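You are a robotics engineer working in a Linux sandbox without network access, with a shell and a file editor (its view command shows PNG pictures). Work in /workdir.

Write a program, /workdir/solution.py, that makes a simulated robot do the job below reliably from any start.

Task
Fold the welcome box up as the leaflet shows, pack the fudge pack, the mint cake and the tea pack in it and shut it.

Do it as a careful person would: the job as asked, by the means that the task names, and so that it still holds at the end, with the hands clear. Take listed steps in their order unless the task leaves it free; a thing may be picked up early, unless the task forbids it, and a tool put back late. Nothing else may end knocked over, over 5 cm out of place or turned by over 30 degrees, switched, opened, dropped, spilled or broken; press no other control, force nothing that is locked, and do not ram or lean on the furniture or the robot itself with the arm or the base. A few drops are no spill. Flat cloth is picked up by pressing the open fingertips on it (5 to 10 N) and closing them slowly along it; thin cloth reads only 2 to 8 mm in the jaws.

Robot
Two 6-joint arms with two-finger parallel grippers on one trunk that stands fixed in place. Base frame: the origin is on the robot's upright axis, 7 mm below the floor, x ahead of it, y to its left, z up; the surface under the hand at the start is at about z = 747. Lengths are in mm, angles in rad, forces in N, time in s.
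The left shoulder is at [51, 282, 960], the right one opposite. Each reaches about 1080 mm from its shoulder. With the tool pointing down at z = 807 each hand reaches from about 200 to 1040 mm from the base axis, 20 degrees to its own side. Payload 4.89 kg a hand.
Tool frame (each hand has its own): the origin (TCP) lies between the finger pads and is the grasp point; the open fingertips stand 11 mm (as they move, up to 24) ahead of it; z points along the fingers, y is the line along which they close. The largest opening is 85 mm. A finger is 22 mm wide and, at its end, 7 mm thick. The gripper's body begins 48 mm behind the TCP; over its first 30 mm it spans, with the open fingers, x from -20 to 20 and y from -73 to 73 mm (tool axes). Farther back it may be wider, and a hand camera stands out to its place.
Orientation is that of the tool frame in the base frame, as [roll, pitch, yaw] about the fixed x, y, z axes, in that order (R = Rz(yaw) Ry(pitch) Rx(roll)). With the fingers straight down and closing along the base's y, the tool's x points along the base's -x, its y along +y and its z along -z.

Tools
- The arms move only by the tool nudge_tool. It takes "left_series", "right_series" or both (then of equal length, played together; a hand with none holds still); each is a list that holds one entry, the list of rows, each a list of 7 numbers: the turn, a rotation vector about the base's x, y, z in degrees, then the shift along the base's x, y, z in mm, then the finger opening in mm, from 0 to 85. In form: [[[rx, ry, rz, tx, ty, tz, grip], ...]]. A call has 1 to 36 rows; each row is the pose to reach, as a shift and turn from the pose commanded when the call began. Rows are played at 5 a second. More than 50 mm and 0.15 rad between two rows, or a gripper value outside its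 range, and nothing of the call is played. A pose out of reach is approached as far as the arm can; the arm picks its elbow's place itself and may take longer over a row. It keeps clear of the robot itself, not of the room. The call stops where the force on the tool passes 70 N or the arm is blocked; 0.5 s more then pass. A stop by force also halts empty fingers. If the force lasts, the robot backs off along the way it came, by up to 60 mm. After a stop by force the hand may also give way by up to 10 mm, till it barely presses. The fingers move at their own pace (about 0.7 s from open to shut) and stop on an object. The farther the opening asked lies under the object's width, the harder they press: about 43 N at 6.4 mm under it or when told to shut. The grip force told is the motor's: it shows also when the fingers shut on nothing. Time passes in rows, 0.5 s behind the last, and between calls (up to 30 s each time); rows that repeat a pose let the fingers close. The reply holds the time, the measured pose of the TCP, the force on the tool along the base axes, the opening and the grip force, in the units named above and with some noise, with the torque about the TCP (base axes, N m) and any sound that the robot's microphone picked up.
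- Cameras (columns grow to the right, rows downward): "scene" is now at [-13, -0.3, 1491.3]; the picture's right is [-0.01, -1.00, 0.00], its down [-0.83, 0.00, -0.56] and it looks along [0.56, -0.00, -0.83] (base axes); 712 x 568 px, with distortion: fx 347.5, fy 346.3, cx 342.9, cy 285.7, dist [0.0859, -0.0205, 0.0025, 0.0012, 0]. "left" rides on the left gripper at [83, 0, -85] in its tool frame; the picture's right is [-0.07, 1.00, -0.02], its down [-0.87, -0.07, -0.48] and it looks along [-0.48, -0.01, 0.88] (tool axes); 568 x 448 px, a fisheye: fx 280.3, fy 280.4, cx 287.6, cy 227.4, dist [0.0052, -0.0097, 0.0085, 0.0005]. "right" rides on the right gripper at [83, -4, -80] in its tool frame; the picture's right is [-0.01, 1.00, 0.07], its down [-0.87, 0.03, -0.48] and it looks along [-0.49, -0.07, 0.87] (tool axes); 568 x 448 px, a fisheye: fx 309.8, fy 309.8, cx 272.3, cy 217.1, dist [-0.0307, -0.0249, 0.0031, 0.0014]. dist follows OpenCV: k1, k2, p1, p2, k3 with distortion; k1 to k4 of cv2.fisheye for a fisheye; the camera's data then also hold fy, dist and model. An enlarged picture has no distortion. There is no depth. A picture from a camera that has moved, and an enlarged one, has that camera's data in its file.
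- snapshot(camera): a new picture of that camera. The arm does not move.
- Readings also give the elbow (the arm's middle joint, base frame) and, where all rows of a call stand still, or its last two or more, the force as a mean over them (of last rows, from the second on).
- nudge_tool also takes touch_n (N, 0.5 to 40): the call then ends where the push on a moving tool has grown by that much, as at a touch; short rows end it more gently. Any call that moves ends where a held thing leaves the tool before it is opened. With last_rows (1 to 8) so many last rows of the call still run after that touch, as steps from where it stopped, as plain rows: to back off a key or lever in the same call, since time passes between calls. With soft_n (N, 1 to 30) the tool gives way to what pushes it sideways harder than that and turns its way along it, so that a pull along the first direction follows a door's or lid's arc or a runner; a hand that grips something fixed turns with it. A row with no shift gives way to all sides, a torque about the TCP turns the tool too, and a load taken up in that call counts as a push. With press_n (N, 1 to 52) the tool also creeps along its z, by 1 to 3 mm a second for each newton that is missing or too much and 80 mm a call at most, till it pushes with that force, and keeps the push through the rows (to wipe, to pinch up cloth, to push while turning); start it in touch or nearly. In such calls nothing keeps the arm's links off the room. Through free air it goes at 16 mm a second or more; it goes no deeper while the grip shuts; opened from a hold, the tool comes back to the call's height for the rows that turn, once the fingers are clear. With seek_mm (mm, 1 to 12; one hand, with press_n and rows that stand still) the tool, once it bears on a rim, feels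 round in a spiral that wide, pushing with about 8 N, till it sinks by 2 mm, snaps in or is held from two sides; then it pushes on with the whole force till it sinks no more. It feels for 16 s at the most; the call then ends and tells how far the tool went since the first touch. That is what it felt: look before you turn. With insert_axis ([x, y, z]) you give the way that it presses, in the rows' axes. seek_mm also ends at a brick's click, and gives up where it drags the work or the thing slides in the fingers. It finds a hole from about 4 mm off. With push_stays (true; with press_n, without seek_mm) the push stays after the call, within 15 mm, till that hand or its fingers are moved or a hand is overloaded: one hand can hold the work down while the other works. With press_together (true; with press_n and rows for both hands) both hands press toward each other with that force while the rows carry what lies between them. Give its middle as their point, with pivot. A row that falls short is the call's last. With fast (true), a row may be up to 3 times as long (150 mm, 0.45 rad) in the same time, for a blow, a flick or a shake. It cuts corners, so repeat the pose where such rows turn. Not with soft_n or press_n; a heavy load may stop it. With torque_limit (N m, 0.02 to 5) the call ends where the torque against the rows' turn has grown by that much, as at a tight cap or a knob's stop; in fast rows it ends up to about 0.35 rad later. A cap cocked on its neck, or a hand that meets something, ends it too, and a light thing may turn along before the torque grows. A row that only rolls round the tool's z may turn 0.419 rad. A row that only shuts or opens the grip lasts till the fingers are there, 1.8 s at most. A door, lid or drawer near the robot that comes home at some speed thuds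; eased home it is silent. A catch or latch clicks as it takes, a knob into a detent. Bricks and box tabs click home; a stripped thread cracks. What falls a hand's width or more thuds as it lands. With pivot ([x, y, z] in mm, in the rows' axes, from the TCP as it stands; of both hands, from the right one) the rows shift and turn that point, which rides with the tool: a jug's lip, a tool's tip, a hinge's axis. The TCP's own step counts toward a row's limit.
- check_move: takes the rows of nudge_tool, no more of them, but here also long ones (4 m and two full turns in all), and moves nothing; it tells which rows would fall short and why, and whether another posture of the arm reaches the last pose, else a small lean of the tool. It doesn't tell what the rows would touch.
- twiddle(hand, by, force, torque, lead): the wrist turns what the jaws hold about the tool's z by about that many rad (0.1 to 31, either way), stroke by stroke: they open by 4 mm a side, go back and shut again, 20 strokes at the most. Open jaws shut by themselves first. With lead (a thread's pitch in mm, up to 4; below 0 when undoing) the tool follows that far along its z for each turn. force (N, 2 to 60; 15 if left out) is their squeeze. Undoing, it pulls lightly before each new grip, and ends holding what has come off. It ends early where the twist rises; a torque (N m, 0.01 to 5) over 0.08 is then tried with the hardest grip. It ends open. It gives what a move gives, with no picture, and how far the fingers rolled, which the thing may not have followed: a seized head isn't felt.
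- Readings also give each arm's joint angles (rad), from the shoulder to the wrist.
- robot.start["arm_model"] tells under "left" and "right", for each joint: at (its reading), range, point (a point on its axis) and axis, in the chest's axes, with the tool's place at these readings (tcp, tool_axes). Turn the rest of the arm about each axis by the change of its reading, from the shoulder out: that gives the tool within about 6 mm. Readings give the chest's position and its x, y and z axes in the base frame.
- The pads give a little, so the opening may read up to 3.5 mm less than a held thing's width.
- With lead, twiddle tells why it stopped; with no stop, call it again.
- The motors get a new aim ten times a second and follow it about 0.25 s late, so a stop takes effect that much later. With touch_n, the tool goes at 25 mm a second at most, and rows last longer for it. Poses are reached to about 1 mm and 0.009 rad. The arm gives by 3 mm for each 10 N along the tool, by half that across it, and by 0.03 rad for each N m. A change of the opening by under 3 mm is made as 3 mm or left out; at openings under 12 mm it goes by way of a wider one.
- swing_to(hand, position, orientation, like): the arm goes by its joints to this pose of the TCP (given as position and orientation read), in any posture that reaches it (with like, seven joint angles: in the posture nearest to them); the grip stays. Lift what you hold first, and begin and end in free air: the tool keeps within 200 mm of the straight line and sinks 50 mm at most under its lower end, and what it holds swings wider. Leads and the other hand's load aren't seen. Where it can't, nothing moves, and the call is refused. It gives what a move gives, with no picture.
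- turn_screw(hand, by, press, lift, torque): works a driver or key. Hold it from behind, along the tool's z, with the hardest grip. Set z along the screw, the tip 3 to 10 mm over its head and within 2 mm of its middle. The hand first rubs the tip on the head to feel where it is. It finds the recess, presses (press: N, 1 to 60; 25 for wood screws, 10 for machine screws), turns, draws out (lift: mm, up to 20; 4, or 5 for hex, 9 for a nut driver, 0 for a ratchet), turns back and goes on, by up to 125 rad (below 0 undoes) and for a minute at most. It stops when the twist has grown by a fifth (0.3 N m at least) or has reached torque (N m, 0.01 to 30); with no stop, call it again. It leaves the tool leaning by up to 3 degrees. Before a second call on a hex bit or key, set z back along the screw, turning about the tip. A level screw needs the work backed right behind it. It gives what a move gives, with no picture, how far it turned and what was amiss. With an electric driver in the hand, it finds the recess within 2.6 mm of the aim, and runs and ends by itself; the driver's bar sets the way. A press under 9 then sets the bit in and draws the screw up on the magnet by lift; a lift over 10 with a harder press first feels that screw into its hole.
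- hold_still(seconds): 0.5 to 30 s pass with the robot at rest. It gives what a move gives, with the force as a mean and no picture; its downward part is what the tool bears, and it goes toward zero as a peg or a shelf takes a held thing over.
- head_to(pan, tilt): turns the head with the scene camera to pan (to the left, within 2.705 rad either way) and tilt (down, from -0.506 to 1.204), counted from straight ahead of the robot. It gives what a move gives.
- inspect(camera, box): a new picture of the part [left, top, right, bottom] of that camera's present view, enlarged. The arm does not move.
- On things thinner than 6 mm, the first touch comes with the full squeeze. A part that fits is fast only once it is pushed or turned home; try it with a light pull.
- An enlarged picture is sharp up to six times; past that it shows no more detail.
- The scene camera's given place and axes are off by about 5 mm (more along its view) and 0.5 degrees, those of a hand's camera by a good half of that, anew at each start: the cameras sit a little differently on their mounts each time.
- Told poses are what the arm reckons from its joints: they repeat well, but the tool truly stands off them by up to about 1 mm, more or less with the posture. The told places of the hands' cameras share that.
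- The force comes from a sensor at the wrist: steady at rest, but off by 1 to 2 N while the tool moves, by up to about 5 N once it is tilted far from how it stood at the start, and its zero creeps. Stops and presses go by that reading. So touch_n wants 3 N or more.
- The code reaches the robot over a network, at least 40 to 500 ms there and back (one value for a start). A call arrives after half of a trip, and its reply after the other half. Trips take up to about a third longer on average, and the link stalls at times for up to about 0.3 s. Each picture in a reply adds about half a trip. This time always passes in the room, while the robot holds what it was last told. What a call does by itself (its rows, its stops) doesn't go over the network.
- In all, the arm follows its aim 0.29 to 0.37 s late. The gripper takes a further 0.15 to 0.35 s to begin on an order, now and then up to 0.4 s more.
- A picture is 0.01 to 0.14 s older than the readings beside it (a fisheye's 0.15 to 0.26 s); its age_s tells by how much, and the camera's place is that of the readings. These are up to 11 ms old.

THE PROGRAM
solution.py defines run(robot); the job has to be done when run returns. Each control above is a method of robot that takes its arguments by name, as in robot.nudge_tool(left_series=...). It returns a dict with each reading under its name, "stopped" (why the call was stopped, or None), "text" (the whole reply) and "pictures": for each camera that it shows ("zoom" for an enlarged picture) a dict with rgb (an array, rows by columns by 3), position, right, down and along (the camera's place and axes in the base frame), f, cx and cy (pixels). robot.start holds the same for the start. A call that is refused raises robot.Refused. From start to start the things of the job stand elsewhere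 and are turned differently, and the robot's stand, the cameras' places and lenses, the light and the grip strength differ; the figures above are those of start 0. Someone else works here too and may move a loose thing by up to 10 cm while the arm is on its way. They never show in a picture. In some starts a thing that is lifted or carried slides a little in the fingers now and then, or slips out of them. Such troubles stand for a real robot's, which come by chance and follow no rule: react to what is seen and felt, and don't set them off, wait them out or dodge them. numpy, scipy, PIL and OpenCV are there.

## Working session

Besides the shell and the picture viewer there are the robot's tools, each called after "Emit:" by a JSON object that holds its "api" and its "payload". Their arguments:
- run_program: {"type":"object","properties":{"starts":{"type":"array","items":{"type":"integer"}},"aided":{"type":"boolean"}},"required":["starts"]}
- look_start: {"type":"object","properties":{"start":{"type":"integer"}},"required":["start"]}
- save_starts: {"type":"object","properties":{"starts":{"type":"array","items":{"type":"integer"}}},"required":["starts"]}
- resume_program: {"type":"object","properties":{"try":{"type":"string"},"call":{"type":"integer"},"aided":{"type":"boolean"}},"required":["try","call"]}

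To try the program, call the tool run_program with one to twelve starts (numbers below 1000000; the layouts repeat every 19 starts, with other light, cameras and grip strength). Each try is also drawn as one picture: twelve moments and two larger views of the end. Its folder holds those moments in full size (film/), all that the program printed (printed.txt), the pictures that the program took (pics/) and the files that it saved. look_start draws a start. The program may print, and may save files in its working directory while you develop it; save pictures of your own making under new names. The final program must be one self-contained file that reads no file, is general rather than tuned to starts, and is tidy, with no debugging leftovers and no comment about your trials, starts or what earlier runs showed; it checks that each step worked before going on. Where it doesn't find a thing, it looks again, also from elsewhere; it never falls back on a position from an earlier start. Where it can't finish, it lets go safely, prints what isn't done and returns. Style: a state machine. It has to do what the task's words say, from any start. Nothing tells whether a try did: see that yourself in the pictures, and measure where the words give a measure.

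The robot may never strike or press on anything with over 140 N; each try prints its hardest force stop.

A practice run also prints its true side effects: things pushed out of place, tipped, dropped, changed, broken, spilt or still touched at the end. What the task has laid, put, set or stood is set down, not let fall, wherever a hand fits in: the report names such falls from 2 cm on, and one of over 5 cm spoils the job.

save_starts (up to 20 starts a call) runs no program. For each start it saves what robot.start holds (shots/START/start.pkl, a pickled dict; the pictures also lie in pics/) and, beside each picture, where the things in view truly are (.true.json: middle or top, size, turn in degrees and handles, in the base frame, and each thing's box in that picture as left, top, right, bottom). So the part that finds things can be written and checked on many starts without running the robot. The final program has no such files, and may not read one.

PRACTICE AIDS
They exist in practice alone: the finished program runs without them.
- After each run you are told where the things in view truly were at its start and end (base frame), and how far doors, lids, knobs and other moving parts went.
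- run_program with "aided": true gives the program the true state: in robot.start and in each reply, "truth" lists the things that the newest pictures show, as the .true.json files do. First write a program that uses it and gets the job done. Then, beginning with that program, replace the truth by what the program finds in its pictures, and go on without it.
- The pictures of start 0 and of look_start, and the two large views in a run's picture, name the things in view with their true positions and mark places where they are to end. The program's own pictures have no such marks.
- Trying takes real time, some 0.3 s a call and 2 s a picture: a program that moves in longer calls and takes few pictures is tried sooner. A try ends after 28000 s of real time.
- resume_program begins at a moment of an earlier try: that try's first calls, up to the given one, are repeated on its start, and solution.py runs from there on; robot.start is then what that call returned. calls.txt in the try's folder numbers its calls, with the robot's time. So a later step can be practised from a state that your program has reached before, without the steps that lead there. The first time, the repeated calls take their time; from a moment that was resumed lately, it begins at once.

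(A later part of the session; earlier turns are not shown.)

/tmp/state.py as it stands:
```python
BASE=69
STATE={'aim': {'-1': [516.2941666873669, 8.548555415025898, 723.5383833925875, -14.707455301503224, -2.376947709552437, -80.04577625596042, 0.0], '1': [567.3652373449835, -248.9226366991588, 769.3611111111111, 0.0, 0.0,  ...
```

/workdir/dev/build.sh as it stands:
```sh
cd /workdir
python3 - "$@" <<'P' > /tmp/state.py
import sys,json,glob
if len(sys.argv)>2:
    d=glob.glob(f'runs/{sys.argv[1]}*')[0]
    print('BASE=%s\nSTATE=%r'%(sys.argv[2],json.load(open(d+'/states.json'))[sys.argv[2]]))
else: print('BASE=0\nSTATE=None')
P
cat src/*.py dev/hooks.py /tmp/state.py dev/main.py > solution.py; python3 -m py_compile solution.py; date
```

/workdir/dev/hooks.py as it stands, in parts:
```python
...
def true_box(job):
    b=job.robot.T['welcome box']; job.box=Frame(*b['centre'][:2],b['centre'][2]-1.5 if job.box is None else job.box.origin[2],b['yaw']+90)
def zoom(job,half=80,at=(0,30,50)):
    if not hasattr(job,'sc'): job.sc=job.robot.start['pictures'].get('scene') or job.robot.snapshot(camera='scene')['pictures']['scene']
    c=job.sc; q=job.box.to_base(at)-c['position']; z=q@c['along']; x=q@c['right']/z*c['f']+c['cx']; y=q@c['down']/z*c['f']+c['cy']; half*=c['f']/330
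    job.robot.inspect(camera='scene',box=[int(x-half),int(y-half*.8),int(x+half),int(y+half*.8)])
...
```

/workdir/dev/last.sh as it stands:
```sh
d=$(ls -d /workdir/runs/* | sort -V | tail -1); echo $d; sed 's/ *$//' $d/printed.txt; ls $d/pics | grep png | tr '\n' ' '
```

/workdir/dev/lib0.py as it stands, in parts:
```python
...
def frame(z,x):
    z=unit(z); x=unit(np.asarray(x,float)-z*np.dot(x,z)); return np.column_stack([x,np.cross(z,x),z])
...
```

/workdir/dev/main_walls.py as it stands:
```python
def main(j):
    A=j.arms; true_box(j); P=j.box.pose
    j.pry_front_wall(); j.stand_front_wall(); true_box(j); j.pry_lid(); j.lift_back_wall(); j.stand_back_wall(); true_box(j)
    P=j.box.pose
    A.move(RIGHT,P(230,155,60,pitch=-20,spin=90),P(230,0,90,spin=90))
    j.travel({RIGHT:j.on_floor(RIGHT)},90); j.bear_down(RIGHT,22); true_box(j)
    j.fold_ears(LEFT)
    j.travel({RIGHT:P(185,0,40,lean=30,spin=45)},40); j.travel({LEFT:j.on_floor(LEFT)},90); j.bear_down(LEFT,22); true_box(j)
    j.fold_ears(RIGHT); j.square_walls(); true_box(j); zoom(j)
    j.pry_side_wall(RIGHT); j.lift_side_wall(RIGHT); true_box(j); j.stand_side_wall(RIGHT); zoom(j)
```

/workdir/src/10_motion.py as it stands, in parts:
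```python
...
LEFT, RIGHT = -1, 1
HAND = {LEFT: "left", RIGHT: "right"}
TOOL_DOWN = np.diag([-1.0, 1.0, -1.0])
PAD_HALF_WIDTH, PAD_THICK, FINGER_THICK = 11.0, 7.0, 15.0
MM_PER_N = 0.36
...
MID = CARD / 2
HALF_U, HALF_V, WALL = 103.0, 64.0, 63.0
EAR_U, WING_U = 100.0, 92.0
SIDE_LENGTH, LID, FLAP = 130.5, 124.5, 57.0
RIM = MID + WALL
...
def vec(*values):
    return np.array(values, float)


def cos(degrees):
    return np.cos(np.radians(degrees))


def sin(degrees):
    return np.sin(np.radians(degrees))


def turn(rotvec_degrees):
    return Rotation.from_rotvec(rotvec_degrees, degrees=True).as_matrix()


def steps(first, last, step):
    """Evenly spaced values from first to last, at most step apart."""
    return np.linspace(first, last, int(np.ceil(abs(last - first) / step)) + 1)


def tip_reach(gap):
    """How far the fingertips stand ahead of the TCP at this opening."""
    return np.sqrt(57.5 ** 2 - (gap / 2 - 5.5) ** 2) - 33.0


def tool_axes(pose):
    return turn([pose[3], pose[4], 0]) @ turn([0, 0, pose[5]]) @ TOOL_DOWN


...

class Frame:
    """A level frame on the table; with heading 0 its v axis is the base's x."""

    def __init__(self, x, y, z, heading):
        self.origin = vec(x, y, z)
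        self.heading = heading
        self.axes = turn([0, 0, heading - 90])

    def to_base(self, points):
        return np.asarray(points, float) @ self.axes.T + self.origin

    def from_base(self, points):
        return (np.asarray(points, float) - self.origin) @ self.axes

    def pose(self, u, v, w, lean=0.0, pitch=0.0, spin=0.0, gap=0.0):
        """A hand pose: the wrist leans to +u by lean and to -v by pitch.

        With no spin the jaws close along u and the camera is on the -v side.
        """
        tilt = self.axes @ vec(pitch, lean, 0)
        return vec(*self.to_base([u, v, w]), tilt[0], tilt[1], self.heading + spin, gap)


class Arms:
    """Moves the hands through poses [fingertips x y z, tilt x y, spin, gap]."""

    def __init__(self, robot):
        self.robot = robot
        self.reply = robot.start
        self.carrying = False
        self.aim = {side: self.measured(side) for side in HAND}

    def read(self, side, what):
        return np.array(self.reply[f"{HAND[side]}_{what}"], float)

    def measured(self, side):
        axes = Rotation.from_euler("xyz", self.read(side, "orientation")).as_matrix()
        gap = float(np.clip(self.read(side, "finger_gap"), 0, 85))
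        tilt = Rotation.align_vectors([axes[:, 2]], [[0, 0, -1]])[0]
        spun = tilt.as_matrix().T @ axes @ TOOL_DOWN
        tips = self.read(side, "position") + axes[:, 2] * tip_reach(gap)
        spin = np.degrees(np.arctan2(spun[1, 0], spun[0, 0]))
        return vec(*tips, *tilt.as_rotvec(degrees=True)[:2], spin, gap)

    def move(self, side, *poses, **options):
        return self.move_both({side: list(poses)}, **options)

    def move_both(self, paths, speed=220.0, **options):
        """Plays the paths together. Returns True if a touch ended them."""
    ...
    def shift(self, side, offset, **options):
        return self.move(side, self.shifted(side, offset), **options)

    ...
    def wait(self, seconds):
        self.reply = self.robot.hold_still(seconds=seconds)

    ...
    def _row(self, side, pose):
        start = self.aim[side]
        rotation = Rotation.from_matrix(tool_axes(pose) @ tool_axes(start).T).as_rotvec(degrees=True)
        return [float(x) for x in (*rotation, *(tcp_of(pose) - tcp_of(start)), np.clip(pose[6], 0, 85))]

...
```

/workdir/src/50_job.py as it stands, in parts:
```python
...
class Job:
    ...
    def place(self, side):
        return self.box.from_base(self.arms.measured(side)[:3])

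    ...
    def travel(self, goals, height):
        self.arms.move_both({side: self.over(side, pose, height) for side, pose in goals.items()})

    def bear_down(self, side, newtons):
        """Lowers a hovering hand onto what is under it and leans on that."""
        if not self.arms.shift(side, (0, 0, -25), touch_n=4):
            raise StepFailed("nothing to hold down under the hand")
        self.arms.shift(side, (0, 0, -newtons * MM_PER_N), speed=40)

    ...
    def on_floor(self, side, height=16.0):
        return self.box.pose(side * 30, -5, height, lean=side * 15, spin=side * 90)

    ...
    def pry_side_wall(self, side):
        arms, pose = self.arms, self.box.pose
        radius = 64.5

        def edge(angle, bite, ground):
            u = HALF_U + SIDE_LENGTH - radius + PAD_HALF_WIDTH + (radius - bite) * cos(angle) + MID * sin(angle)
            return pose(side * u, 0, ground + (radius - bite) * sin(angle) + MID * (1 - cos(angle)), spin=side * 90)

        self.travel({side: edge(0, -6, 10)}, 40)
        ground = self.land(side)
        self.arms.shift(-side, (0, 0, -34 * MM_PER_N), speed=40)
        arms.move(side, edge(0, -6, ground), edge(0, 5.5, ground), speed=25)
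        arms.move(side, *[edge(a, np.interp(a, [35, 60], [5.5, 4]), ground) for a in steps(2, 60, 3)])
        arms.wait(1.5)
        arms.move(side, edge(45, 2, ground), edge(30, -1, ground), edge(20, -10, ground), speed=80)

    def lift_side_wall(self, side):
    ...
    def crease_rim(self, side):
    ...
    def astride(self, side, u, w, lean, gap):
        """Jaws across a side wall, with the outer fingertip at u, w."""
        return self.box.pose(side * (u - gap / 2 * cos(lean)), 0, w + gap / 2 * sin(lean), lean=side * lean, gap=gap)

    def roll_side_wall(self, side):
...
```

Emit:
{"api": "resume_program", "payload": {"try": "036_start4", "call": 69, "aided": true}}

```text
start 4: the program ran to its end; ended at 237 s after 15 calls; force stops 0; side effects: welcome box is still touched; picture: runs/043_start4/film.png
truly, at the start (base frame, mm): welcome box middle [524.0, -20.0, 732.0], turned -80.0 degrees; fudge pack middle [486.0, 320.0, 741.0], turned -117.0 degrees; welcome box inside top [528.0, -19.0, 733.0], turned -80.0 degrees; mint cake middle [655.0, -340.0, 738.0], turned -30.0 degrees; tea pack middle [831.0, -216.0, 742.0], turned -159.0 degrees; welcome box left back ear middle [596.0, 123.0, 732.0], turned to 0.0 degrees (shut 90.0, open 0.0); welcome box left inner wall middle [490.0, 181.0, 732.0], turned to 0.0 degrees (shut 90.0, open 0.0); welcome box left wall top middle [496.0, 148.0, 732.0], turned to 0.0 degrees (shut 90.0, open 0.0); welcome box left outer wall middle [502.0, 113.0, 732.0], turned to 0.0 degrees (shut 90.0, open 0.0); welcome box left lid wing middle [693.0, 126.0, 732.0], turned to 0.0 degrees (shut 90.0, open 0.0); welcome box right inner wall middle [558.0, -221.0, 732.0], turned to 0.0 degrees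 (shut 90.0, open 0.0); welcome box right wall top middle [553.0, -187.0, 732.0], turned to 0.0 degrees (shut 90.0, open 0.0); welcome box back wall middle [619.0, -4.0, 732.0], turned to -0.0 degrees (shut 90.0, open 0.0); welcome box left front ear middle [410.0, 91.0, 732.0], turned to -0.0 degrees (shut 90.0, open 0.0); welcome box lid middle [711.0, 12.0, 732.0], turned to 0.0 degrees (shut 90.0, open 0.0); welcome box right outer wall middle [547.0, -153.0, 732.0], turned to 0.0 degrees (shut 90.0, open 0.0)
truly, at the end (base frame, mm): welcome box middle [527.0, -20.0, 732.0], turned -80.0 degrees; fudge pack middle [486.0, 320.0, 741.0], turned -117.0 degrees; welcome box inside top [531.0, -19.0, 733.0], turned -80.0 degrees; mint cake middle [655.0, -340.0, 738.0], turned -30.0 degrees; tea pack middle [831.0, -216.0, 742.0], turned -159.0 degrees; welcome box right wall top middle [544.0, -118.0, 796.0], turned to 79.5 degrees (shut 90.0, open 0.0); welcome box front wall middle [463.0, -31.0, 763.0], turned to 87.7 degrees (shut 90.0, open 0.0); welcome box left front ear middle [474.0, 72.0, 763.0], turned to 90.6 degrees (shut 90.0, open 0.0); welcome box right lid wing middle [618.0, -121.0, 858.0], turned to 0.9 degrees (shut 90.0, open 0.0); welcome box left back ear middle [546.0, 85.0, 764.0], turned to 89.9 degrees (shut 90.0, open 0.0); welcome box back wall middle [592.0, -8.0, 764.0], turned to 87.1 degrees (shut 90.0, open 0.0); welcome box right inner wall middle [544.0, -115.0, 765.0], turned to 99.7 degrees (shut 90.0, open 0.0); welcome box right outer wall middle [545.0, -122.0, 764.0], turned to 89.6 degrees (shut 90.0, open 0.0); welcome box right back ear middle [581.0, -112.0, 764.0], turned to 89.6 degrees (shut 90.0, open 0.0); welcome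 box right front ear middle [508.0, -125.0, 763.0], turned to 89.6 degrees (shut 90.0, open 0.0); welcome box left outer wall middle [504.0, 113.0, 732.0], turned to 0.0 degrees (shut 90.0, open 0.0)
truly, parts that move: welcome box left back ear turns from 90 (shut) to 0 (open) degrees: 0 at the start, 0 to 89.9 on the way, 89.9 at the end; welcome box left inner wall turns from 90 (shut) to 0 (open) degrees: 0 at the start, 0 to 0 on the way, 0 at the end; welcome box left wall top turns from 90 (shut) to 0 (open) degrees: 0 at the start, 0 to 0.4 on the way, 0.4 at the end; welcome box left outer wall turns from 90 (shut) to 0 (open) degrees: 0 at the start, 0 to 0 on the way, 0 at the end; welcome box left lid wing turns from 90 (shut) to 0 (open) degrees: 0 at the start, 0 to 0 on the way, 0 at the end; welcome box right inner wall turns from 90 (shut) to 0 (open) degrees: 0 at the start, 0 to 107.9 on the way, 99.7 at the end; welcome box right wall top turns from 90 (shut) to 0 (open) degrees: 0 at the start, 0 to 99.1 on the way, 79.5 at the end; welcome box back wall turns from 90 (shut) to 0 (open) degrees: -0 at the start, -0 to 87.2 on the way, 87.1 at the end
```

```bash
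cd /workdir && sh dev/last.sh | grep -v -E "travel|land|bear_down"
```

```text
/workdir/runs/043_start4
70 204s crease_rim r(118,0,58.6) F(1,1,0) RBe=89 Router=88 Rwing=1
71 209s crease_rim r(98,1,65.4) F(-0,-4,20) Rtop=92
72 213s crease_rim hold Rtop=93
73 216s crease_rim r(216,1,70.2) F(-0,1,0) RBe=88 Router=46 Rtop=53
74 222s roll_side_wall r(76,0,61.4) F(3,0,-0) RBe=89 RFe=89 Router=86
75 224s roll_side_wall r(75,1,49.4) F(0,0,-1) RFe=90 Rinner=29 Router=88 Rtop=63
76 228s roll_side_wall r(88,0,14.9) F(-1,0,1) RBe=90 Rinner=55 Router=90 Rtop=99 stopped in row 13 (right hand): the held thing left the tool; the commanded pose is now the measured one
77 229s roll_side_wall l(-30,-5,4.8) F(-4,-6,33)
78 230s roll_side_wall r(88,0,15.0) F(-0,2,2) g32.7/2
79 232s roll_side_wall r(93,-0,14.1) F(-4,-2,9) g23.7/18 RFe=90 Rinner=75 Router=89 Rtop=89
80 234s roll_side_wall r(100,-0,13.9) F(-1,1,8) g9.3/20 Rinner=108 Router=90 Rtop=72
81 0s _run_module_as_main snap  taken
82 0s _run_module_as_main insp
83 237s _run_module_as_main r(100,-0,100.3) F(-0,-0,0) Rinner=100 Rtop=79
84 0s _run_module_as_main insp

107_scene.png 108_zoom.png 110_zoom.png 
```

View /workdir/runs/043_start4/pics/110_zoom.png

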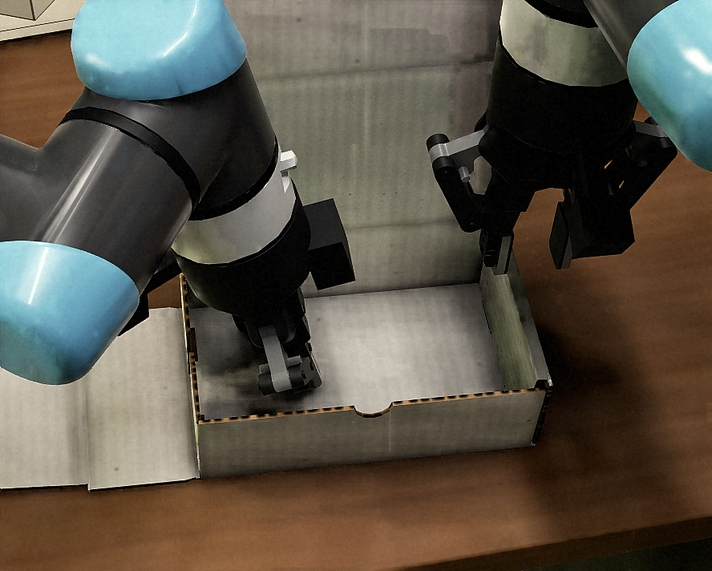

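```bash
cd /workdir && cat >> src/50_job.py <<'P'
        arms.move(side, *[self.astride(side, 115, w, 0, 30) for w in (12, 12, 85)])

    def seat_rim(self, side):
        above = self.box.pose(side * 99, 0, 80)
        self.arms.move(side, above, above)
        self.bear_down(side, 22)
        self.arms.wait(3)
        height = self.place(side)[2]
        self.arms.move(side, above)
        return height
P
cat > dev/main.py <<'P'
def main(j):
    A=j.arms; true_box(j); P=j.box.pose
    j.seat_rim(RIGHT)
    A.move(RIGHT,P(185,0,90,lean=15,spin=45))
    j.travel({LEFT:P(-200,0,90,spin=-90)},90)
    j.travel({RIGHT:j.on_floor(RIGHT)},90); j.bear_down(RIGHT,22); true_box(j)
    j.pry_side_wall(LEFT); j.lift_side_wall(LEFT); true_box(j); j.crease_rim(LEFT); j.roll_side_wall(LEFT); j.seat_rim(LEFT)
    A.move(LEFT,P(-220,0,150,spin=-45)); j.travel({RIGHT:P(220,0,150,spin=45)},90); zoom(j)
P
sed -i 's/        self.arms.shift(-side, (0, 0, -34 \* MM_PER_N), speed=40)\n//' src/50_job.py
python3 - <<'P'
s=open('/workdir/src/50_job.py').read()
s=s.replace("        self.arms.shift(-side, (0, 0, -34 * MM_PER_N), speed=40)\n","")
open('/workdir/src/50_job.py','w').write(s)
P
sed -i 's/j.bear_down(RIGHT,22)/j.bear_down(RIGHT,33)/' dev/main.py
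sh dev/build.sh 043 83
```

```text
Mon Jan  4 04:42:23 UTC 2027
```

Emit:
{"api": "resume_program", "payload": {"try": "043_start4", "call": 83, "aided": true}}

```text
start 4: the program ran to its end; ended at 334 s after 43 calls; force stops 0; side effects: none; picture: runs/044_start4/film.png
truly, at the start (base frame, mm): welcome box middle [524.0, -20.0, 732.0], turned -80.0 degrees; fudge pack middle [486.0, 320.0, 741.0], turned -117.0 degrees; welcome box inside top [528.0, -19.0, 733.0], turned -80.0 degrees; mint cake middle [655.0, -340.0, 738.0], turned -30.0 degrees; tea pack middle [831.0, -216.0, 742.0], turned -159.0 degrees; welcome box left back ear middle [596.0, 123.0, 732.0], turned to 0.0 degrees (shut 90.0, open 0.0); welcome box left inner wall middle [490.0, 181.0, 732.0], turned to 0.0 degrees (shut 90.0, open 0.0); welcome box left wall top middle [496.0, 148.0, 732.0], turned to 0.0 degrees (shut 90.0, open 0.0); welcome box left outer wall middle [502.0, 113.0, 732.0], turned to 0.0 degrees (shut 90.0, open 0.0); welcome box left lid wing middle [693.0, 126.0, 732.0], turned to 0.0 degrees (shut 90.0, open 0.0); welcome box right inner wall middle [558.0, -221.0, 732.0], turned to 0.0 degrees (shut 90.0, open 0.0); welcome box right wall top middle [553.0, -187.0, 732.0], turned to 0.0 degrees (shut 90.0, open 0.0); welcome box back wall middle [619.0, -4.0, 732.0], turned to -0.0 degrees (shut 90.0, open 0.0); welcome box left front ear middle [410.0, 91.0, 732.0], turned to -0.0 degrees (shut 90.0, open 0.0); welcome box lid middle [711.0, 12.0, 732.0], turned to 0.0 degrees (shut 90.0, open 0.0); welcome box right outer wall middle [547.0, -153.0, 732.0], turned to 0.0 degrees (shut 90.0, open 0.0)
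truly, at the end (base frame, mm): welcome box middle [528.0, -20.0, 732.0], turned -80.0 degrees; fudge pack middle [486.0, 320.0, 741.0], turned -117.0 degrees; welcome box inside top [532.0, -19.0, 733.0], turned -80.0 degrees; mint cake middle [655.0, -340.0, 738.0], turned -30.0 degrees; tea pack middle [831.0, -216.0, 742.0], turned -159.0 degrees; welcome box right lid wing middle [615.0, -122.0, 859.0], turned to 0.9 degrees (shut 90.0, open 0.0); welcome box left lid wing middle [575.0, 106.0, 859.0], turned to 0.0 degrees (shut 90.0, open 0.0); welcome box right wall top middle [546.0, -118.0, 795.0], turned to 86.0 degrees (shut 90.0, open 0.0); welcome box left wall top middle [511.0, 79.0, 795.0], turned to 87.8 degrees (shut 90.0, open 0.0); welcome box right outer wall middle [546.0, -122.0, 764.0], turned to 89.6 degrees (shut 90.0, open 0.0); welcome box left outer wall middle [510.0, 82.0, 764.0], turned to 89.6 degrees (shut 90.0, open 0.0); welcome box right inner wall middle [545.0, -115.0, 764.0], turned to 93.4 degrees (shut 90.0, open 0.0); welcome box left inner wall middle [512.0, 75.0, 764.0], turned to 91.5 degrees (shut 90.0, open 0.0); welcome box right front ear middle [511.0, -125.0, 763.0], turned to 89.6 degrees (shut 90.0, open 0.0); welcome box right back ear middle [581.0, -112.0, 763.0], turned to 89.6 degrees (shut 90.0, open 0.0); welcome box left front ear middle [476.0, 73.0, 763.0], turned to 89.6 degrees (shut 90.0, open 0.0)
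truly, parts that move: welcome box left back ear turns from 90 (shut) to 0 (open) degrees: 0 at the start, 0 to 89.9 on the way, 89.8 at the end; welcome box left inner wall turns from 90 (shut) to 0 (open) degrees: 0 at the start, 0 to 104.3 on the way, 91.5 at the end; welcome box left wall top turns from 90 (shut) to 0 (open) degrees: 0 at the start, 0 to 98.6 on the way, 87.8 at the end; welcome box left outer wall turns from 90 (shut) to 0 (open) degrees: 0 at the start, 0 to 90 on the way, 89.6 at the end; welcome box left lid wing turns from 90 (shut) to 0 (open) degrees: 0 at the start, 0 to 0 on the way, 0 at the end; welcome box right inner wall turns from 90 (shut) to 0 (open) degrees: 0 at the start, 0 to 107.9 on the way, 93.4 at the end; welcome box right wall top turns from 90 (shut) to 0 (open) degrees: 0 at the start, 0 to 99.1 on the way, 86 at the end; welcome box back wall turns from 90 (shut) to 0 (open) degrees: -0 at the start, -0 to 89.3 on the way, 89.3 at the end
```

```bash
cd /workdir && sh dev/last.sh
```

```text
/workdir/runs/044_start4
84 239s seat_rim r(100,-0,80.1) F(-0,0,1)
85 240s bear_down r(99,-0,66.3) F(-0,0,1) Rinner=96 Rtop=83 heard: click, click
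86 241s bear_down l(-30,-5,4.8) F(-4,-6,33)
87 242s bear_down r(99,-0,65.7) F(-1,-5,16) B=88 Rinner=93 Rtop=86
88 246s seat_rim hold
89 247s seat_rim r(99,-1,79.8) F(-0,1,-1)
90 249s _run_module_as_main r(185,-0,90.3) F(-0,0,0)
91 252s travel l(-200,0,89.1) F(1,0,0)
92 254s travel r(30,-5,15.9) F(1,0,0) lid=-2
93 256s bear_down r(30,-5,5.5) F(-0,1,1)
94 257s bear_down r(30,-5,4.9) F(1,-7,30)
95 259s travel l(-251,-1,10.9) F(-0,1,0)
96 260s land l(-250,0,-0.3) F(0,0,-0)
97 261s land r(31,-5,4.9) F(0,-7,30)
98 263s pry_side_wall l(-244,-1,-0.3) F(-16,1,4) @528,-20,732,10,t0
99 268s pry_side_wall l(-213,-1,53.3) F(-4,-0,4) @528,-21,732,10,t0 Linner=50 Ltop=12
100 270s pry_side_wall hold
101 272s pry_side_wall l(-250,-1,24.2) F(-0,0,-0) Linner=25 Ltop=1
102 274s lift_side_wall l(-239,-0,1.8) F(-0,1,-0)
103 280s lift_side_wall l(-112,-1,109.6) F(-1,1,1) Linner=49 Louter=65 Ltop=11
104 282s lift_side_wall l(-232,-0,38.3) F(0,-0,0) Linner=25 Louter=29 Ltop=1
105 287s crease_rim l(-117,-1,58.0) F(-2,0,-0) Louter=90
106 292s crease_rim l(-96,0,65.4) F(-0,-3,20) Ltop=90
107 296s crease_rim hold Ltop=92
108 298s crease_rim l(-216,-0,69.0) F(1,0,0) Louter=46 Ltop=52
109 304s roll_side_wall l(-76,-0,61.2) F(-4,1,2) LFe=90 Louter=88
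110 306s roll_side_wall l(-75,0,49.7) F(-2,2,3) Linner=28 Louter=89 Ltop=62
111 310s roll_side_wall l(-89,0,14.6) F(1,1,2) @529,-22,732,10,t0 Linner=56 Louter=90 Ltop=99 stopped in row 13 (left hand): the held thing left the tool; the commanded pose is now the measured one
112 311s roll_side_wall r(30,-5,5.0) F(4,-5,31) @529,-20,732,10,t0 Linner=55
113 312s roll_side_wall l(-89,-1,14.8) F(-3,-1,3) g34.5/3 Linner=54
114 314s roll_side_wall l(-94,-1,13.9) F(0,0,9) g24.0/20 Linner=72 Louter=89 Ltop=92
115 316s roll_side_wall l(-101,-1,13.5) F(-4,-1,9) g9.3/25 Linner=104 Louter=90 Ltop=76
116 318s roll_side_wall l(-101,-1,85.2) F(0,1,-0) Linner=99 Ltop=80
117 320s seat_rim l(-99,-0,80.1) F(0,-0,0) B=89 F=89 heard: click, click
118 321s bear_down l(-99,-1,66.3) F(0,0,0) Linner=95 Ltop=84
119 322s bear_down r(30,-5,4.9) F(3,-5,32)
120 324s bear_down l(-98,-1,65.5) F(1,-2,17) Linner=92 Ltop=88
121 327s seat_rim hold
122 328s seat_rim l(-100,-0,79.9) F(0,0,-0)
123 330s _run_module_as_main l(-222,-1,150.1) F(0,1,-0)
124 333s travel r(219,-0,149.7) F(-1,-0,0) @528,-20,732,10,t0
125 0s _run_module_as_main snap  taken
126 0s _run_module_as_main insp

159_scene.png 160_zoom.png 
```

```bash
cd /workdir
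python3 - <<'P'
s=open('src/10_motion.py').read()
s=s.replace('''class Frame:''','''def pose_of(tips, axes, gap):
    tilt = Rotation.align_vectors([axes[:, 2]], [[0, 0, -1]])[0]
    spun = tilt.as_matrix().T @ axes @ TOOL_DOWN
    return vec(*tips, *tilt.as_rotvec(degrees=True)[:2], np.degrees(np.arctan2(spun[1, 0], spun[0, 0])), gap)


class Frame:''')
i=s.index("        tilt = Rotation.align_vectors([axes[:, 2]], [[0, 0, -1]])[0]\n        spun"); k=s.index("    def move(self")
s=s[:i]+'''        return pose_of(self.read(side, "position") + axes[:, 2] * tip_reach(gap), axes, gap)

'''+s[k:]
s=s.replace('''

class Arms:''','''
    def swung(self, pose, pivot, rotvec):
        """The pose turned about a pivot; the pivot and the turn are in this frame."""
        rotation, centre = turn(self.axes @ np.asarray(rotvec, float)), self.to_base(pivot)
        return pose_of(centre + rotation @ (pose[:3] - centre), rotation @ tool_axes(pose), pose[6])


class Arms:''')
open('src/10_motion.py','w').write(s)
P
cat >> src/50_job.py <<'P'

    def on_flap(self, side, fold, gap=0.0, rise=0.0):
        start = self.box.pose(side * 10, HALF_V + 3, RIM + LID + 20 + rise, spin=side * 90, gap=gap)
        return self.box.swung(start, (0, HALF_V + 3, RIM + LID), (fold, 0, 0))

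    def on_wing(self, side, fold, lid, gap=0.0, back=0.0):
        start = self.box.pose(side * (WING_U + 45 + back * sin(15)), HALF_V, RIM + 76 + back * cos(15), lean=side * 15, spin=side * 90, gap=gap)
        folded = self.box.swung(start, (side * WING_U, HALF_V, 0), (0, 0, -side * fold))
        return self.box.swung(folded, (0, HALF_V, RIM), (lid, 0, 0))
P
cat > dev/main.py <<'P'
def chk(j,paths):
    A=j.arms
    r=j.robot._r.check_move(**{f"{HAND[s]}_series":[[A._row(s,p) for p in ps]] for s,ps in paths.items()})
    return r['text'][:330].replace('\n',' | ')
def main(j):
    A=j.arms; true_box(j); b=j.box
    for x,y,h in ((440,0,0),(480,0,0),(520,0,0),(560,0,0),(600,0,0),(560,0,15),(560,60,15),(560,-60,15)):
        j.box=Frame(x,y,b.origin[2],h)
        print(x,y,h,'FLAP',chk(j,{RIGHT:[j.on_flap(RIGHT,a) for a in (0,30,60,65,70,75,80,85)]}))
        print('   WING',chk(j,{s:[j.on_wing(s,0,0),j.on_wing(s,93,0),j.on_wing(s,93,30),j.on_wing(s,93,40),j.on_wing(s,93,47),j.on_wing(s,93,47,20,42)] for s in HAND}))
P
sh dev/build.sh 044 124
```

```text
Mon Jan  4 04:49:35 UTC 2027
```

Emit:
{"api": "resume_program", "payload": {"try": "044_start4", "call": 124, "aided": true}}

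```text
start 4: the program ran to its end; ended at 336 s after 16 calls; force stops 0; side effects: none; picture: runs/045_start4/film.png
truly, at the start (base frame, mm): welcome box middle [524.0, -20.0, 732.0], turned -80.0 degrees; fudge pack middle [486.0, 320.0, 741.0], turned -117.0 degrees; welcome box inside top [528.0, -19.0, 733.0], turned -80.0 degrees; mint cake middle [655.0, -340.0, 738.0], turned -30.0 degrees; tea pack middle [831.0, -216.0, 742.0], turned -159.0 degrees; welcome box left back ear middle [596.0, 123.0, 732.0], turned to 0.0 degrees (shut 90.0, open 0.0); welcome box left inner wall middle [490.0, 181.0, 732.0], turned to 0.0 degrees (shut 90.0, open 0.0); welcome box left wall top middle [496.0, 148.0, 732.0], turned to 0.0 degrees (shut 90.0, open 0.0); welcome box left outer wall middle [502.0, 113.0, 732.0], turned to 0.0 degrees (shut 90.0, open 0.0); welcome box left lid wing middle [693.0, 126.0, 732.0], turned to 0.0 degrees (shut 90.0, open 0.0); welcome box right inner wall middle [558.0, -221.0, 732.0], turned to 0.0 degrees (shut 90.0, open 0.0); welcome box right wall top middle [553.0, -187.0, 732.0], turned to 0.0 degrees (shut 90.0, open 0.0); welcome box back wall middle [619.0, -4.0, 732.0], turned to -0.0 degrees (shut 90.0, open 0.0); welcome box left front ear middle [410.0, 91.0, 732.0], turned to -0.0 degrees (shut 90.0, open 0.0); welcome box lid middle [711.0, 12.0, 732.0], turned to 0.0 degrees (shut 90.0, open 0.0); welcome box right outer wall middle [547.0, -153.0, 732.0], turned to 0.0 degrees (shut 90.0, open 0.0)
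truly, at the end (base frame, mm): welcome box middle [528.0, -20.0, 732.0], turned -80.0 degrees; fudge pack middle [486.0, 320.0, 741.0], turned -117.0 degrees; welcome box inside top [532.0, -19.0, 733.0], turned -80.0 degrees; mint cake middle [655.0, -340.0, 738.0], turned -30.0 degrees; tea pack middle [831.0, -216.0, 742.0], turned -159.0 degrees; welcome box right lid wing middle [615.0, -122.0, 859.0], turned to 0.9 degrees (shut 90.0, open 0.0); welcome box left lid wing middle [575.0, 106.0, 859.0], turned to 0.0 degrees (shut 90.0, open 0.0); welcome box right wall top middle [546.0, -118.0, 795.0], turned to 86.0 degrees (shut 90.0, open 0.0); welcome box left wall top middle [511.0, 79.0, 795.0], turned to 87.8 degrees (shut 90.0, open 0.0); welcome box right outer wall middle [546.0, -122.0, 764.0], turned to 89.6 degrees (shut 90.0, open 0.0); welcome box left outer wall middle [510.0, 82.0, 764.0], turned to 89.6 degrees (shut 90.0, open 0.0); welcome box right inner wall middle [545.0, -115.0, 764.0], turned to 93.4 degrees (shut 90.0, open 0.0); welcome box left inner wall middle [512.0, 75.0, 764.0], turned to 91.5 degrees (shut 90.0, open 0.0); welcome box right back ear middle [581.0, -112.0, 763.0], turned to 89.6 degrees (shut 90.0, open 0.0); welcome box left front ear middle [476.0, 73.0, 763.0], turned to 89.6 degrees (shut 90.0, open 0.0); welcome box left back ear middle [546.0, 85.0, 763.0], turned to 89.6 degrees (shut 90.0, open 0.0)
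truly, parts that move: welcome box left back ear turns from 90 (shut) to 0 (open) degrees: 0 at the start, 0 to 89.9 on the way, 89.6 at the end; welcome box left inner wall turns from 90 (shut) to 0 (open) degrees: 0 at the start, 0 to 104.3 on the way, 91.5 at the end; welcome box left wall top turns from 90 (shut) to 0 (open) degrees: 0 at the start, 0 to 98.6 on the way, 87.8 at the end; welcome box left outer wall turns from 90 (shut) to 0 (open) degrees: 0 at the start, 0 to 90 on the way, 89.6 at the end; welcome box left lid wing turns from 90 (shut) to 0 (open) degrees: 0 at the start, 0 to 0 on the way, 0 at the end; welcome box right inner wall turns from 90 (shut) to 0 (open) degrees: 0 at the start, 0 to 99.8 on the way, 93.4 at the end; welcome box right wall top turns from 90 (shut) to 0 (open) degrees: 0 at the start, 0 to 86 on the way, 86 at the end; welcome box back wall turns from 90 (shut) to 0 (open) degrees: -0 at the start, -0 to 89.3 on the way, 89.3 at the end
```

```bash
cd /workdir && sh dev/last.sh
```

```text
/workdir/runs/045_start4
440 0 0 FLAP every row is in reach
   WING every row is in reach
480 0 0 FLAP every row is in reach
   WING every row is in reach
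520 0 0 FLAP every row is in reach
   WING every row is in reach
560 0 0 FLAP every row is in reach
   WING every row is in reach
600 0 0 FLAP every row is in reach
   WING every row is in reach
560 0 15 FLAP every row is in reach
   WING every row is in reach
560 60 15 FLAP every row is in reach
   WING every row is in reach
560 -60 15 FLAP every row is in reach
   WING every row is in reach
ls: cannot access '/workdir/runs/045_start4/pics': No such file or directory
```

```bash
cd /workdir && cat >> src/50_job.py <<'P'

    def crease_flap(self, side=RIGHT):
        arms = self.arms
        self.travel({side: self.on_flap(side, 0, 36)}, 275)
        arms.move(side, *[self.on_flap(side, 0)] * 6)
        arms.move(side, *[self.on_flap(side, a) for a in steps(6, 84, 6)])
        arms.wait(7)
        arms.move(side, *[self.on_flap(side, a) for a in steps(78, 48, 6)])
        arms.move(side, *[self.on_flap(side, 48, 24)] * 4, self.on_flap(side, 48, 24, 55))

    def fold_wings(self):
        arms = self.arms

        def both(states):
            arms.move_both({side: [self.on_wing(side, *state) for state in states] for side in HAND})

        both([(0, 0, 36, 150), (0, 0, 36)])
        both([(0, 0)] * 6)
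        both([(a, 0) for a in steps(6, 96, 6)])
        arms.wait(1)
        both([(96, a) for a in steps(4, 47, 4)])
        arms.wait(6)
        both([(93, 47, 16)] * 4 + [(93, 47, 16, 45)])

    def on_lid(self, side, angle, clear=0.0):
        spot = vec(side * 40, HALF_V - 105 * sin(angle) + (MID + clear) * cos(angle), RIM + 105 * cos(angle) + (MID + clear) * sin(angle))
        pose = self.box.pose(*spot, lean=side * 25, pitch=-np.interp(angle, [60, 85], [15, 0]), spin=side * 90)
        pose[:3] -= tool_axes(pose) @ vec(PAD_HALF_WIDTH, -side * PAD_THICK, 0)
        return pose

    def before_flap(self, side, lid, fold, reach=42.0):
        droop = fold + lid - 90
        v = HALF_V - LID * sin(lid) - reach * cos(droop) - MID * sin(droop)
        w = RIM + LID * cos(lid) - reach * sin(droop) + MID * cos(droop)
        return self.box.pose(side * 30, v - PAD_HALF_WIDTH * cos(15), w - PAD_HALF_WIDTH * sin(15), pitch=15)

    def tuck_flap(self, side=RIGHT):
        arms, pose = self.arms, self.box.pose
        arms.move_both({side: [pose(side * 110, -110, 130, pitch=45), pose(side * 40, -130, 215, pitch=15)],
                        -side: [pose(-side * 170, -80, 140, pitch=40), pose(-side * 150, 40, 220, lean=-side * 20, spin=-side * 90), self.on_lid(-side, 22, 8)]})
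        arms.move(-side, *[self.on_lid(-side, a) for a in steps(25, 57, 4)])
        arms.move(side, self.before_flap(side, 57, 10) + vec(0, 0, 20, 0, 0, 0, 0), *[self.before_flap(side, 57, a) for a in steps(20, 70, 6)])
        arms.move(side, *[self.before_flap(side, 57, a) for a in steps(75, 110, 6)])
        angles = steps(59, 69, 2)
        arms.move_both({side: [self.before_flap(side, a, 110, np.interp(a, [57, 69], [42, 32])) for a in angles],
                        -side: [self.on_lid(-side, a) for a in angles]})
        arms.move(side, pose(side * 30, -100, 85, pitch=15), pose(side * 160, -110, 120))
        arms.move(-side, *[self.on_lid(-side, a) for a in steps(71, 90, 2)])
        arms.wait(8)
        arms.shift(-side, (0, 0, 80))
P
cat > dev/main.py <<'P'
def main(j):
    A=j.arms; true_box(j); b=j.box
    j.crease_flap(); true_box(j); zoom(j); j.fold_wings(); true_box(j); zoom(j); j.tuck_flap(); A.wait(10); zoom(j)
P
sh dev/build.sh 044 124
```

```text
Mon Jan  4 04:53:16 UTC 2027
```

Emit:
{"api": "resume_program", "payload": {"try": "044_start4", "call": 124, "aided": true}}

```text
start 4: the program ran to its end; ended at 420 s after 27 calls; force stops 0; side effects: none; picture: runs/046_start4/film.png
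truly, at the start (base frame, mm): welcome box middle [524.0, -20.0, 732.0], turned -80.0 degrees; fudge pack middle [486.0, 320.0, 741.0], turned -117.0 degrees; welcome box inside top [528.0, -19.0, 733.0], turned -80.0 degrees; mint cake middle [655.0, -340.0, 738.0], turned -30.0 degrees; tea pack middle [831.0, -216.0, 742.0], turned -159.0 degrees; welcome box left back ear middle [596.0, 123.0, 732.0], turned to 0.0 degrees (shut 90.0, open 0.0); welcome box left inner wall middle [490.0, 181.0, 732.0], turned to 0.0 degrees (shut 90.0, open 0.0); welcome box left wall top middle [496.0, 148.0, 732.0], turned to 0.0 degrees (shut 90.0, open 0.0); welcome box left outer wall middle [502.0, 113.0, 732.0], turned to 0.0 degrees (shut 90.0, open 0.0); welcome box left lid wing middle [693.0, 126.0, 732.0], turned to 0.0 degrees (shut 90.0, open 0.0); welcome box right inner wall middle [558.0, -221.0, 732.0], turned to 0.0 degrees (shut 90.0, open 0.0); welcome box right wall top middle [553.0, -187.0, 732.0], turned to 0.0 degrees (shut 90.0, open 0.0); welcome box back wall middle [619.0, -4.0, 732.0], turned to -0.0 degrees (shut 90.0, open 0.0); welcome box left front ear middle [410.0, 91.0, 732.0], turned to -0.0 degrees (shut 90.0, open 0.0); welcome box lid middle [711.0, 12.0, 732.0], turned to 0.0 degrees (shut 90.0, open 0.0); welcome box right outer wall middle [547.0, -153.0, 732.0], turned to 0.0 degrees (shut 90.0, open 0.0)
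truly, at the end (base frame, mm): welcome box middle [542.0, -27.0, 809.0], turned -76.0 degrees; fudge pack middle [486.0, 320.0, 741.0], turned -117.0 degrees; welcome box inside top [538.0, -28.0, 809.0], turned -76.0 degrees; mint cake middle [655.0, -340.0, 738.0], turned -30.0 degrees; tea pack middle [831.0, -216.0, 742.0], turned -159.0 degrees; welcome box right back ear middle [524.0, -134.0, 789.0], turned to 89.6 degrees (shut 90.0, open 0.0); welcome box back wall middle [473.0, -44.0, 795.0], turned to 88.7 degrees (shut 90.0, open 0.0); welcome box right outer wall middle [558.0, -129.0, 779.0], turned to 89.6 degrees (shut 90.0, open 0.0); welcome box left back ear middle [476.0, 60.0, 789.0], turned to 89.6 degrees (shut 90.0, open 0.0); welcome box right inner wall middle [557.0, -122.0, 778.0], turned to 92.5 degrees (shut 90.0, open 0.0); welcome box left inner wall middle [510.0, 65.0, 778.0], turned to 91.4 degrees (shut 90.0, open 0.0); welcome box left outer wall middle [509.0, 72.0, 778.0], turned to 89.6 degrees (shut 90.0, open 0.0); welcome box right lid wing middle [436.0, -172.0, 738.0], turned to -0.1 degrees (shut 90.0, open 0.0); welcome box right front ear middle [591.0, -118.0, 771.0], turned to 89.6 degrees (shut 90.0, open 0.0); welcome box front wall middle [594.0, -14.0, 762.0], turned to 90.2 degrees (shut 90.0, open 0.0); welcome box left wall top middle [502.0, 67.0, 748.0], turned to 88.0 degrees (shut 90.0, open 0.0)
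truly, parts that move: welcome box left back ear turns from 90 (shut) to 0 (open) degrees: 0 at the start, 0 to 89.6 on the way, 89.6 at the end; welcome box left inner wall turns from 90 (shut) to 0 (open) degrees: 0 at the start, 0 to 91.5 on the way, 91.4 at the end; welcome box left wall top turns from 90 (shut) to 0 (open) degrees: 0 at the start, 0 to 88 on the way, 88 at the end; welcome box left outer wall turns from 90 (shut) to 0 (open) degrees: 0 at the start, 0 to 89.6 on the way, 89.6 at the end; welcome box left lid wing turns from 90 (shut) to 0 (open) degrees: 0 at the start, -0.1 to 0.1 on the way, -0.1 at the end; welcome box right inner wall turns from 90 (shut) to 0 (open) degrees: 0 at the start, 0 to 93.4 on the way, 92.5 at the end; welcome box right wall top turns from 90 (shut) to 0 (open) degrees: 0 at the start, 0 to 86.8 on the way, 86.8 at the end; welcome box back wall turns from 90 (shut) to 0 (open) degrees: -0 at the start, -0 to 91 on the way, 88.7 at the end
```

```bash
cd /workdir && sh dev/last.sh
```

```text
/workdir/runs/046_start4
125 337s travel r(10,67,208.7) F(-1,0,0) B=89
126 339s crease_flap r(10,66,208.5) F(-1,0,1) g2.7/32 flap=0 lid=-0
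127 342s crease_flap r(11,47,190.9) F(-6,-1,3) g2.7/32 @761,22,820,10,t77 B=91 F=89 flap=4 lid=1
128 350s crease_flap hold @761,22,819,10,t77
129 352s crease_flap r(10,52,202.8) F(-5,1,4) g2.7/32 @741,19,790,10,t67 flap=-19
130 354s crease_flap r(10,11,238.4) F(-3,1,2) @654,3,820,10,t125 flap=-6
131 0s _run_module_as_main snap @651,3,821,10,t125 taken
132 0s _run_module_as_main insp LBe=90
133 358s both l(-138,63,140.9) F(-0,0,1) r(137,64,140.8) F(-0,-0,0)
134 360s both l(-137,64,140.5) F(-0,0,1) r(137,64,140.1) F(-0,1,-0)
135 364s both l(-88,19,140.4) F(1,-0,0) r(88,19,139.7) F(-0,0,1)
136 366s fold_wings hold
137 369s both l(-89,-23,87.8) F(3,-2,10) r(87,-24,91.2) F(-4,-2,18) @617,-2,812,13,t161 B=86 F=90
138 376s fold_wings hold @617,-2,811,13,t161
139 378s both l(-90,-62,104.2) F(2,-1,1) r(90,-63,104.2) F(-4,1,3) @572,-17,816,14,t153 B=89 Rinner=92 Rtop=87
140 0s _run_module_as_main insp
141 384s tuck_flap l(-32,26,172.5) F(-1,2,1) r(41,-131,215.2) F(-1,0,2) @551,-23,815,14,t156 lid=-30
142 387s tuck_flap l(-32,-30,129.9) F(-0,2,2)
143 390s tuck_flap r(30,-86,106.1) F(-2,-1,5) @552,-23,814,14,t158 Rwing=-0 lid=-34
144 392s tuck_flap r(30,-62,90.6) F(-1,-2,7) @579,-16,808,14,t166 B=86 lid=-57
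145 394s tuck_flap l(-32,-41,110.3) F(-1,1,2) r(30,-65,75.6) F(-1,-2,7) @578,-16,801,14,t174 lid=-74
146 396s tuck_flap r(160,-110,119.6) F(-1,-1,0) @556,-23,813,14,t159 B=89 lid=-38
147 399s tuck_flap l(-31,-50,74.5) F(-1,-3,12) @542,-26,799,14,t177 B=86 lid=-78
148 408s tuck_flap hold @542,-26,798,14,t177 lid=-79
149 409s tuck_flap l(-31,-49,151.5) F(-1,0,2) @542,-27,809,14,t165 B=89 lid=-48
150 420s _run_module_as_main hold
151 0s _run_module_as_main insp RBe=90

168_scene.png 169_zoom.png 178_zoom.png 191_zoom.png 
```

```bash
cd /workdir && python3 - <<'P'
s=open('src/50_job.py').read()
s=s.replace('''        self.travel({side: self.on_flap(side, 0, 36)}, 275)
''','''        self.travel({-side: self.box.pose(-side * 104, -10, 82, lean=-side * 25, spin=-side * 90)}, 100)
        self.bear_down(-side, 25)
        self.travel({side: self.on_flap(side, 0, 36)}, 275)
''')
s=s.replace('''self.on_flap(side, 48, 24, 55))
''','''self.on_flap(side, 48, 24, 55))
        arms.move_both({side: [self.box.pose(side * 170, -20, 260, lean=side * 15, spin=side * 90)],
                        -side: [self.box.pose(-side * 170, -20, 260, lean=-side * 15, spin=-side * 90)]})
''')
s=s.replace("both([(0, 0, 36, 150), (0, 0, 36)])","both([(0, 0, 36, 110), (0, 0, 36)])")
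open('src/50_job.py','w').write(s)
P
sh dev/build.sh 044 124
```

```text
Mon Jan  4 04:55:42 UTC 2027
```

Emit:
{"api": "resume_program", "payload": {"try": "044_start4", "call": 124, "aided": true}}

```text
start 4: the program ran to its end; ended at 425 s after 31 calls; force stops 0; side effects: none; picture: runs/047_start4/film.png
truly, at the start (base frame, mm): welcome box middle [524.0, -20.0, 732.0], turned -80.0 degrees; fudge pack middle [486.0, 320.0, 741.0], turned -117.0 degrees; welcome box inside top [528.0, -19.0, 733.0], turned -80.0 degrees; mint cake middle [655.0, -340.0, 738.0], turned -30.0 degrees; tea pack middle [831.0, -216.0, 742.0], turned -159.0 degrees; welcome box left back ear middle [596.0, 123.0, 732.0], turned to 0.0 degrees (shut 90.0, open 0.0); welcome box left inner wall middle [490.0, 181.0, 732.0], turned to 0.0 degrees (shut 90.0, open 0.0); welcome box left wall top middle [496.0, 148.0, 732.0], turned to 0.0 degrees (shut 90.0, open 0.0); welcome box left outer wall middle [502.0, 113.0, 732.0], turned to 0.0 degrees (shut 90.0, open 0.0); welcome box left lid wing middle [693.0, 126.0, 732.0], turned to 0.0 degrees (shut 90.0, open 0.0); welcome box right inner wall middle [558.0, -221.0, 732.0], turned to 0.0 degrees (shut 90.0, open 0.0); welcome box right wall top middle [553.0, -187.0, 732.0], turned to 0.0 degrees (shut 90.0, open 0.0); welcome box back wall middle [619.0, -4.0, 732.0], turned to -0.0 degrees (shut 90.0, open 0.0); welcome box left front ear middle [410.0, 91.0, 732.0], turned to -0.0 degrees (shut 90.0, open 0.0); welcome box lid middle [711.0, 12.0, 732.0], turned to 0.0 degrees (shut 90.0, open 0.0); welcome box right outer wall middle [547.0, -153.0, 732.0], turned to 0.0 degrees (shut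 90.0, open 0.0)
truly, at the end (base frame, mm): welcome box middle [438.0, -59.0, 732.0], turned -56.0 degrees; fudge pack middle [486.0, 320.0, 741.0], turned -117.0 degrees; welcome box inside top [441.0, -57.0, 733.0], turned -56.0 degrees; mint cake middle [655.0, -340.0, 738.0], turned -30.0 degrees; tea pack middle [831.0, -216.0, 742.0], turned -159.0 degrees; welcome box lid middle [468.0, -39.0, 852.0], turned to 23.9 degrees (shut 90.0, open 0.0); welcome box right lid wing middle [505.0, -131.0, 843.0], turned to 78.9 degrees (shut 90.0, open 0.0); welcome box tuck flap middle [423.0, -69.0, 903.0], turned to 75.2 degrees (shut 90.0, open 0.0); welcome box left lid wing middle [396.0, 29.0, 843.0], turned to 79.4 degrees (shut 90.0, open 0.0); welcome box right wall top middle [495.0, -142.0, 795.0], turned to 94.2 degrees (shut 90.0, open 0.0); welcome box right front ear middle [465.0, -162.0, 762.0], turned to 89.6 degrees (shut 90.0, open 0.0); welcome box right outer wall middle [496.0, -145.0, 764.0], turned to 89.6 degrees (shut 90.0, open 0.0); welcome box right inner wall middle [492.0, -139.0, 763.0], turned to 85.2 degrees (shut 90.0, open 0.0); welcome box left wall top middle [381.0, 23.0, 795.0], turned to 91.9 degrees (shut 90.0, open 0.0); welcome box back wall middle [490.0, -24.0, 764.0], turned to 91.1 degrees (shut 90.0, open 0.0); welcome box front wall middle [385.0, -96.0, 763.0], turned to 89.5 degrees (shut 90.0, open 0.0)
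truly, parts that move: welcome box left back ear turns from 90 (shut) to 0 (open) degrees: 0 at the start, 0 to 0 on the way, 0 at the end; welcome box left inner wall turns from 90 (shut) to 0 (open) degrees: 0 at the start, 0 to 91.5 on the way, 87.5 at the end; welcome box left wall top turns from 90 (shut) to 0 (open) degrees: 0 at the start, 0 to 91.9 on the way, 91.9 at the end; welcome box left outer wall turns from 90 (shut) to 0 (open) degrees: 0 at the start, 0 to 90 on the way, 89.6 at the end; welcome box left lid wing turns from 90 (shut) to 0 (open) degrees: 0 at the start, 0 to 95.3 on the way, 79.4 at the end; welcome box right inner wall turns from 90 (shut) to 0 (open) degrees: 0 at the start, 0 to 93.4 on the way, 85.2 at the end; welcome box right wall top turns from 90 (shut) to 0 (open) degrees: 0 at the start, 0 to 95 on the way, 94.2 at the end; welcome box back wall turns from 90 (shut) to 0 (open) degrees: -0 at the start, -0 to 91.2 on the way, 91.1 at the end
```

```bash
cd /workdir && sh dev/last.sh
```

```text
/workdir/runs/047_start4
125 336s travel l(-105,-10,82.0) F(-1,0,2) B=89 F=89
126 338s bear_down l(-105,-10,64.3) F(-1,0,3)
127 339s bear_down l(-104,-10,64.0) F(-2,-4,25)
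128 342s travel r(10,67,209.1) F(-1,-0,1) @529,-20,732,10,t0
129 344s crease_flap r(10,67,209.3) F(0,-0,1) g2.7/32 flap=1 lid=-1
130 347s crease_flap r(10,46,191.8) F(-5,-2,5) g2.7/32 @530,-20,732,10,t0 flap=84 lid=0
131 355s crease_flap hold
132 357s crease_flap r(10,52,203.3) F(-3,1,5) g2.7/32 B=90 flap=49 lid=-1
133 359s crease_flap r(10,11,238.9) F(-3,1,3)
134 361s crease_flap l(-171,-21,260.1) F(-0,0,0) r(170,-20,260.9) F(-1,0,-0)
135 0s _run_module_as_main snap  taken
136 0s _run_module_as_main insp
137 364s both l(-138,64,141.3) F(-0,0,1) r(137,64,141.6) F(-0,0,0)
138 366s both l(-138,64,141.0) F(0,0,1) g2.7/32 r(137,64,141.1) F(-0,0,-0) g2.7/33 @530,-19,732,10,t0 Rwing=-0
139 370s both l(-88,18,140.9) F(2,-0,0) g3.3/32 r(87,19,140.8) F(-2,1,2) g3.3/33 @530,-20,732,10,t0 Lwing=95 Rwing=96
140 372s fold_wings hold
141 375s both l(-89,-23,84.5) F(5,-0,2) g3.3/33 r(88,-23,84.3) F(-6,1,4) g3.3/33 @531,-19,732,10,t0
142 382s fold_wings hold
143 384s both l(-90,-63,105.5) F(2,-0,0) r(89,-62,105.6) F(-4,1,3) Lwing=79 Rwing=79
144 0s _run_module_as_main insp
145 389s tuck_flap l(-31,26,172.2) F(-1,2,1) r(40,-131,215.9) F(-1,1,1) B=91 flap=48 lid=23
146 392s tuck_flap l(-32,-30,129.6) F(-1,3,2) @471,-33,732,20,t0 Lwing=81 Rwing=80 lid=25
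147 395s tuck_flap r(31,-86,106.1) F(-1,-2,3) @479,-33,732,28,t0 Rinner=92 Rtop=87 flap=108
148 397s tuck_flap r(30,-64,90.2) F(-2,-3,2) @483,-33,732,33,t0 flap=130
149 399s tuck_flap l(-31,-38,117.0) F(-2,11,17) r(31,-68,75.8) F(6,-9,5) @478,-35,732,36,t0 Ltop=92 Lwing=85 Rinner=85 Rtop=95 Rwing=84 flap=142 lid=32
150 401s tuck_flap r(160,-111,120.7) F(-1,-0,-0) @474,-36,732,35,t0 Linner=87 Lwing=86 Rwing=86 flap=75 lid=36
151 404s tuck_flap l(-32,-49,71.4) F(-1,1,2) @438,-59,732,34,t0 Lwing=80 Rwing=80 lid=26
152 413s tuck_flap hold Lwing=79 Rtop=94 Rwing=79 lid=24
153 414s tuck_flap l(-31,-49,151.6) F(-0,1,2)
154 424s _run_module_as_main hold
155 0s _run_module_as_main insp

172_scene.png 173_zoom.png 182_zoom.png 194_zoom.png 
```

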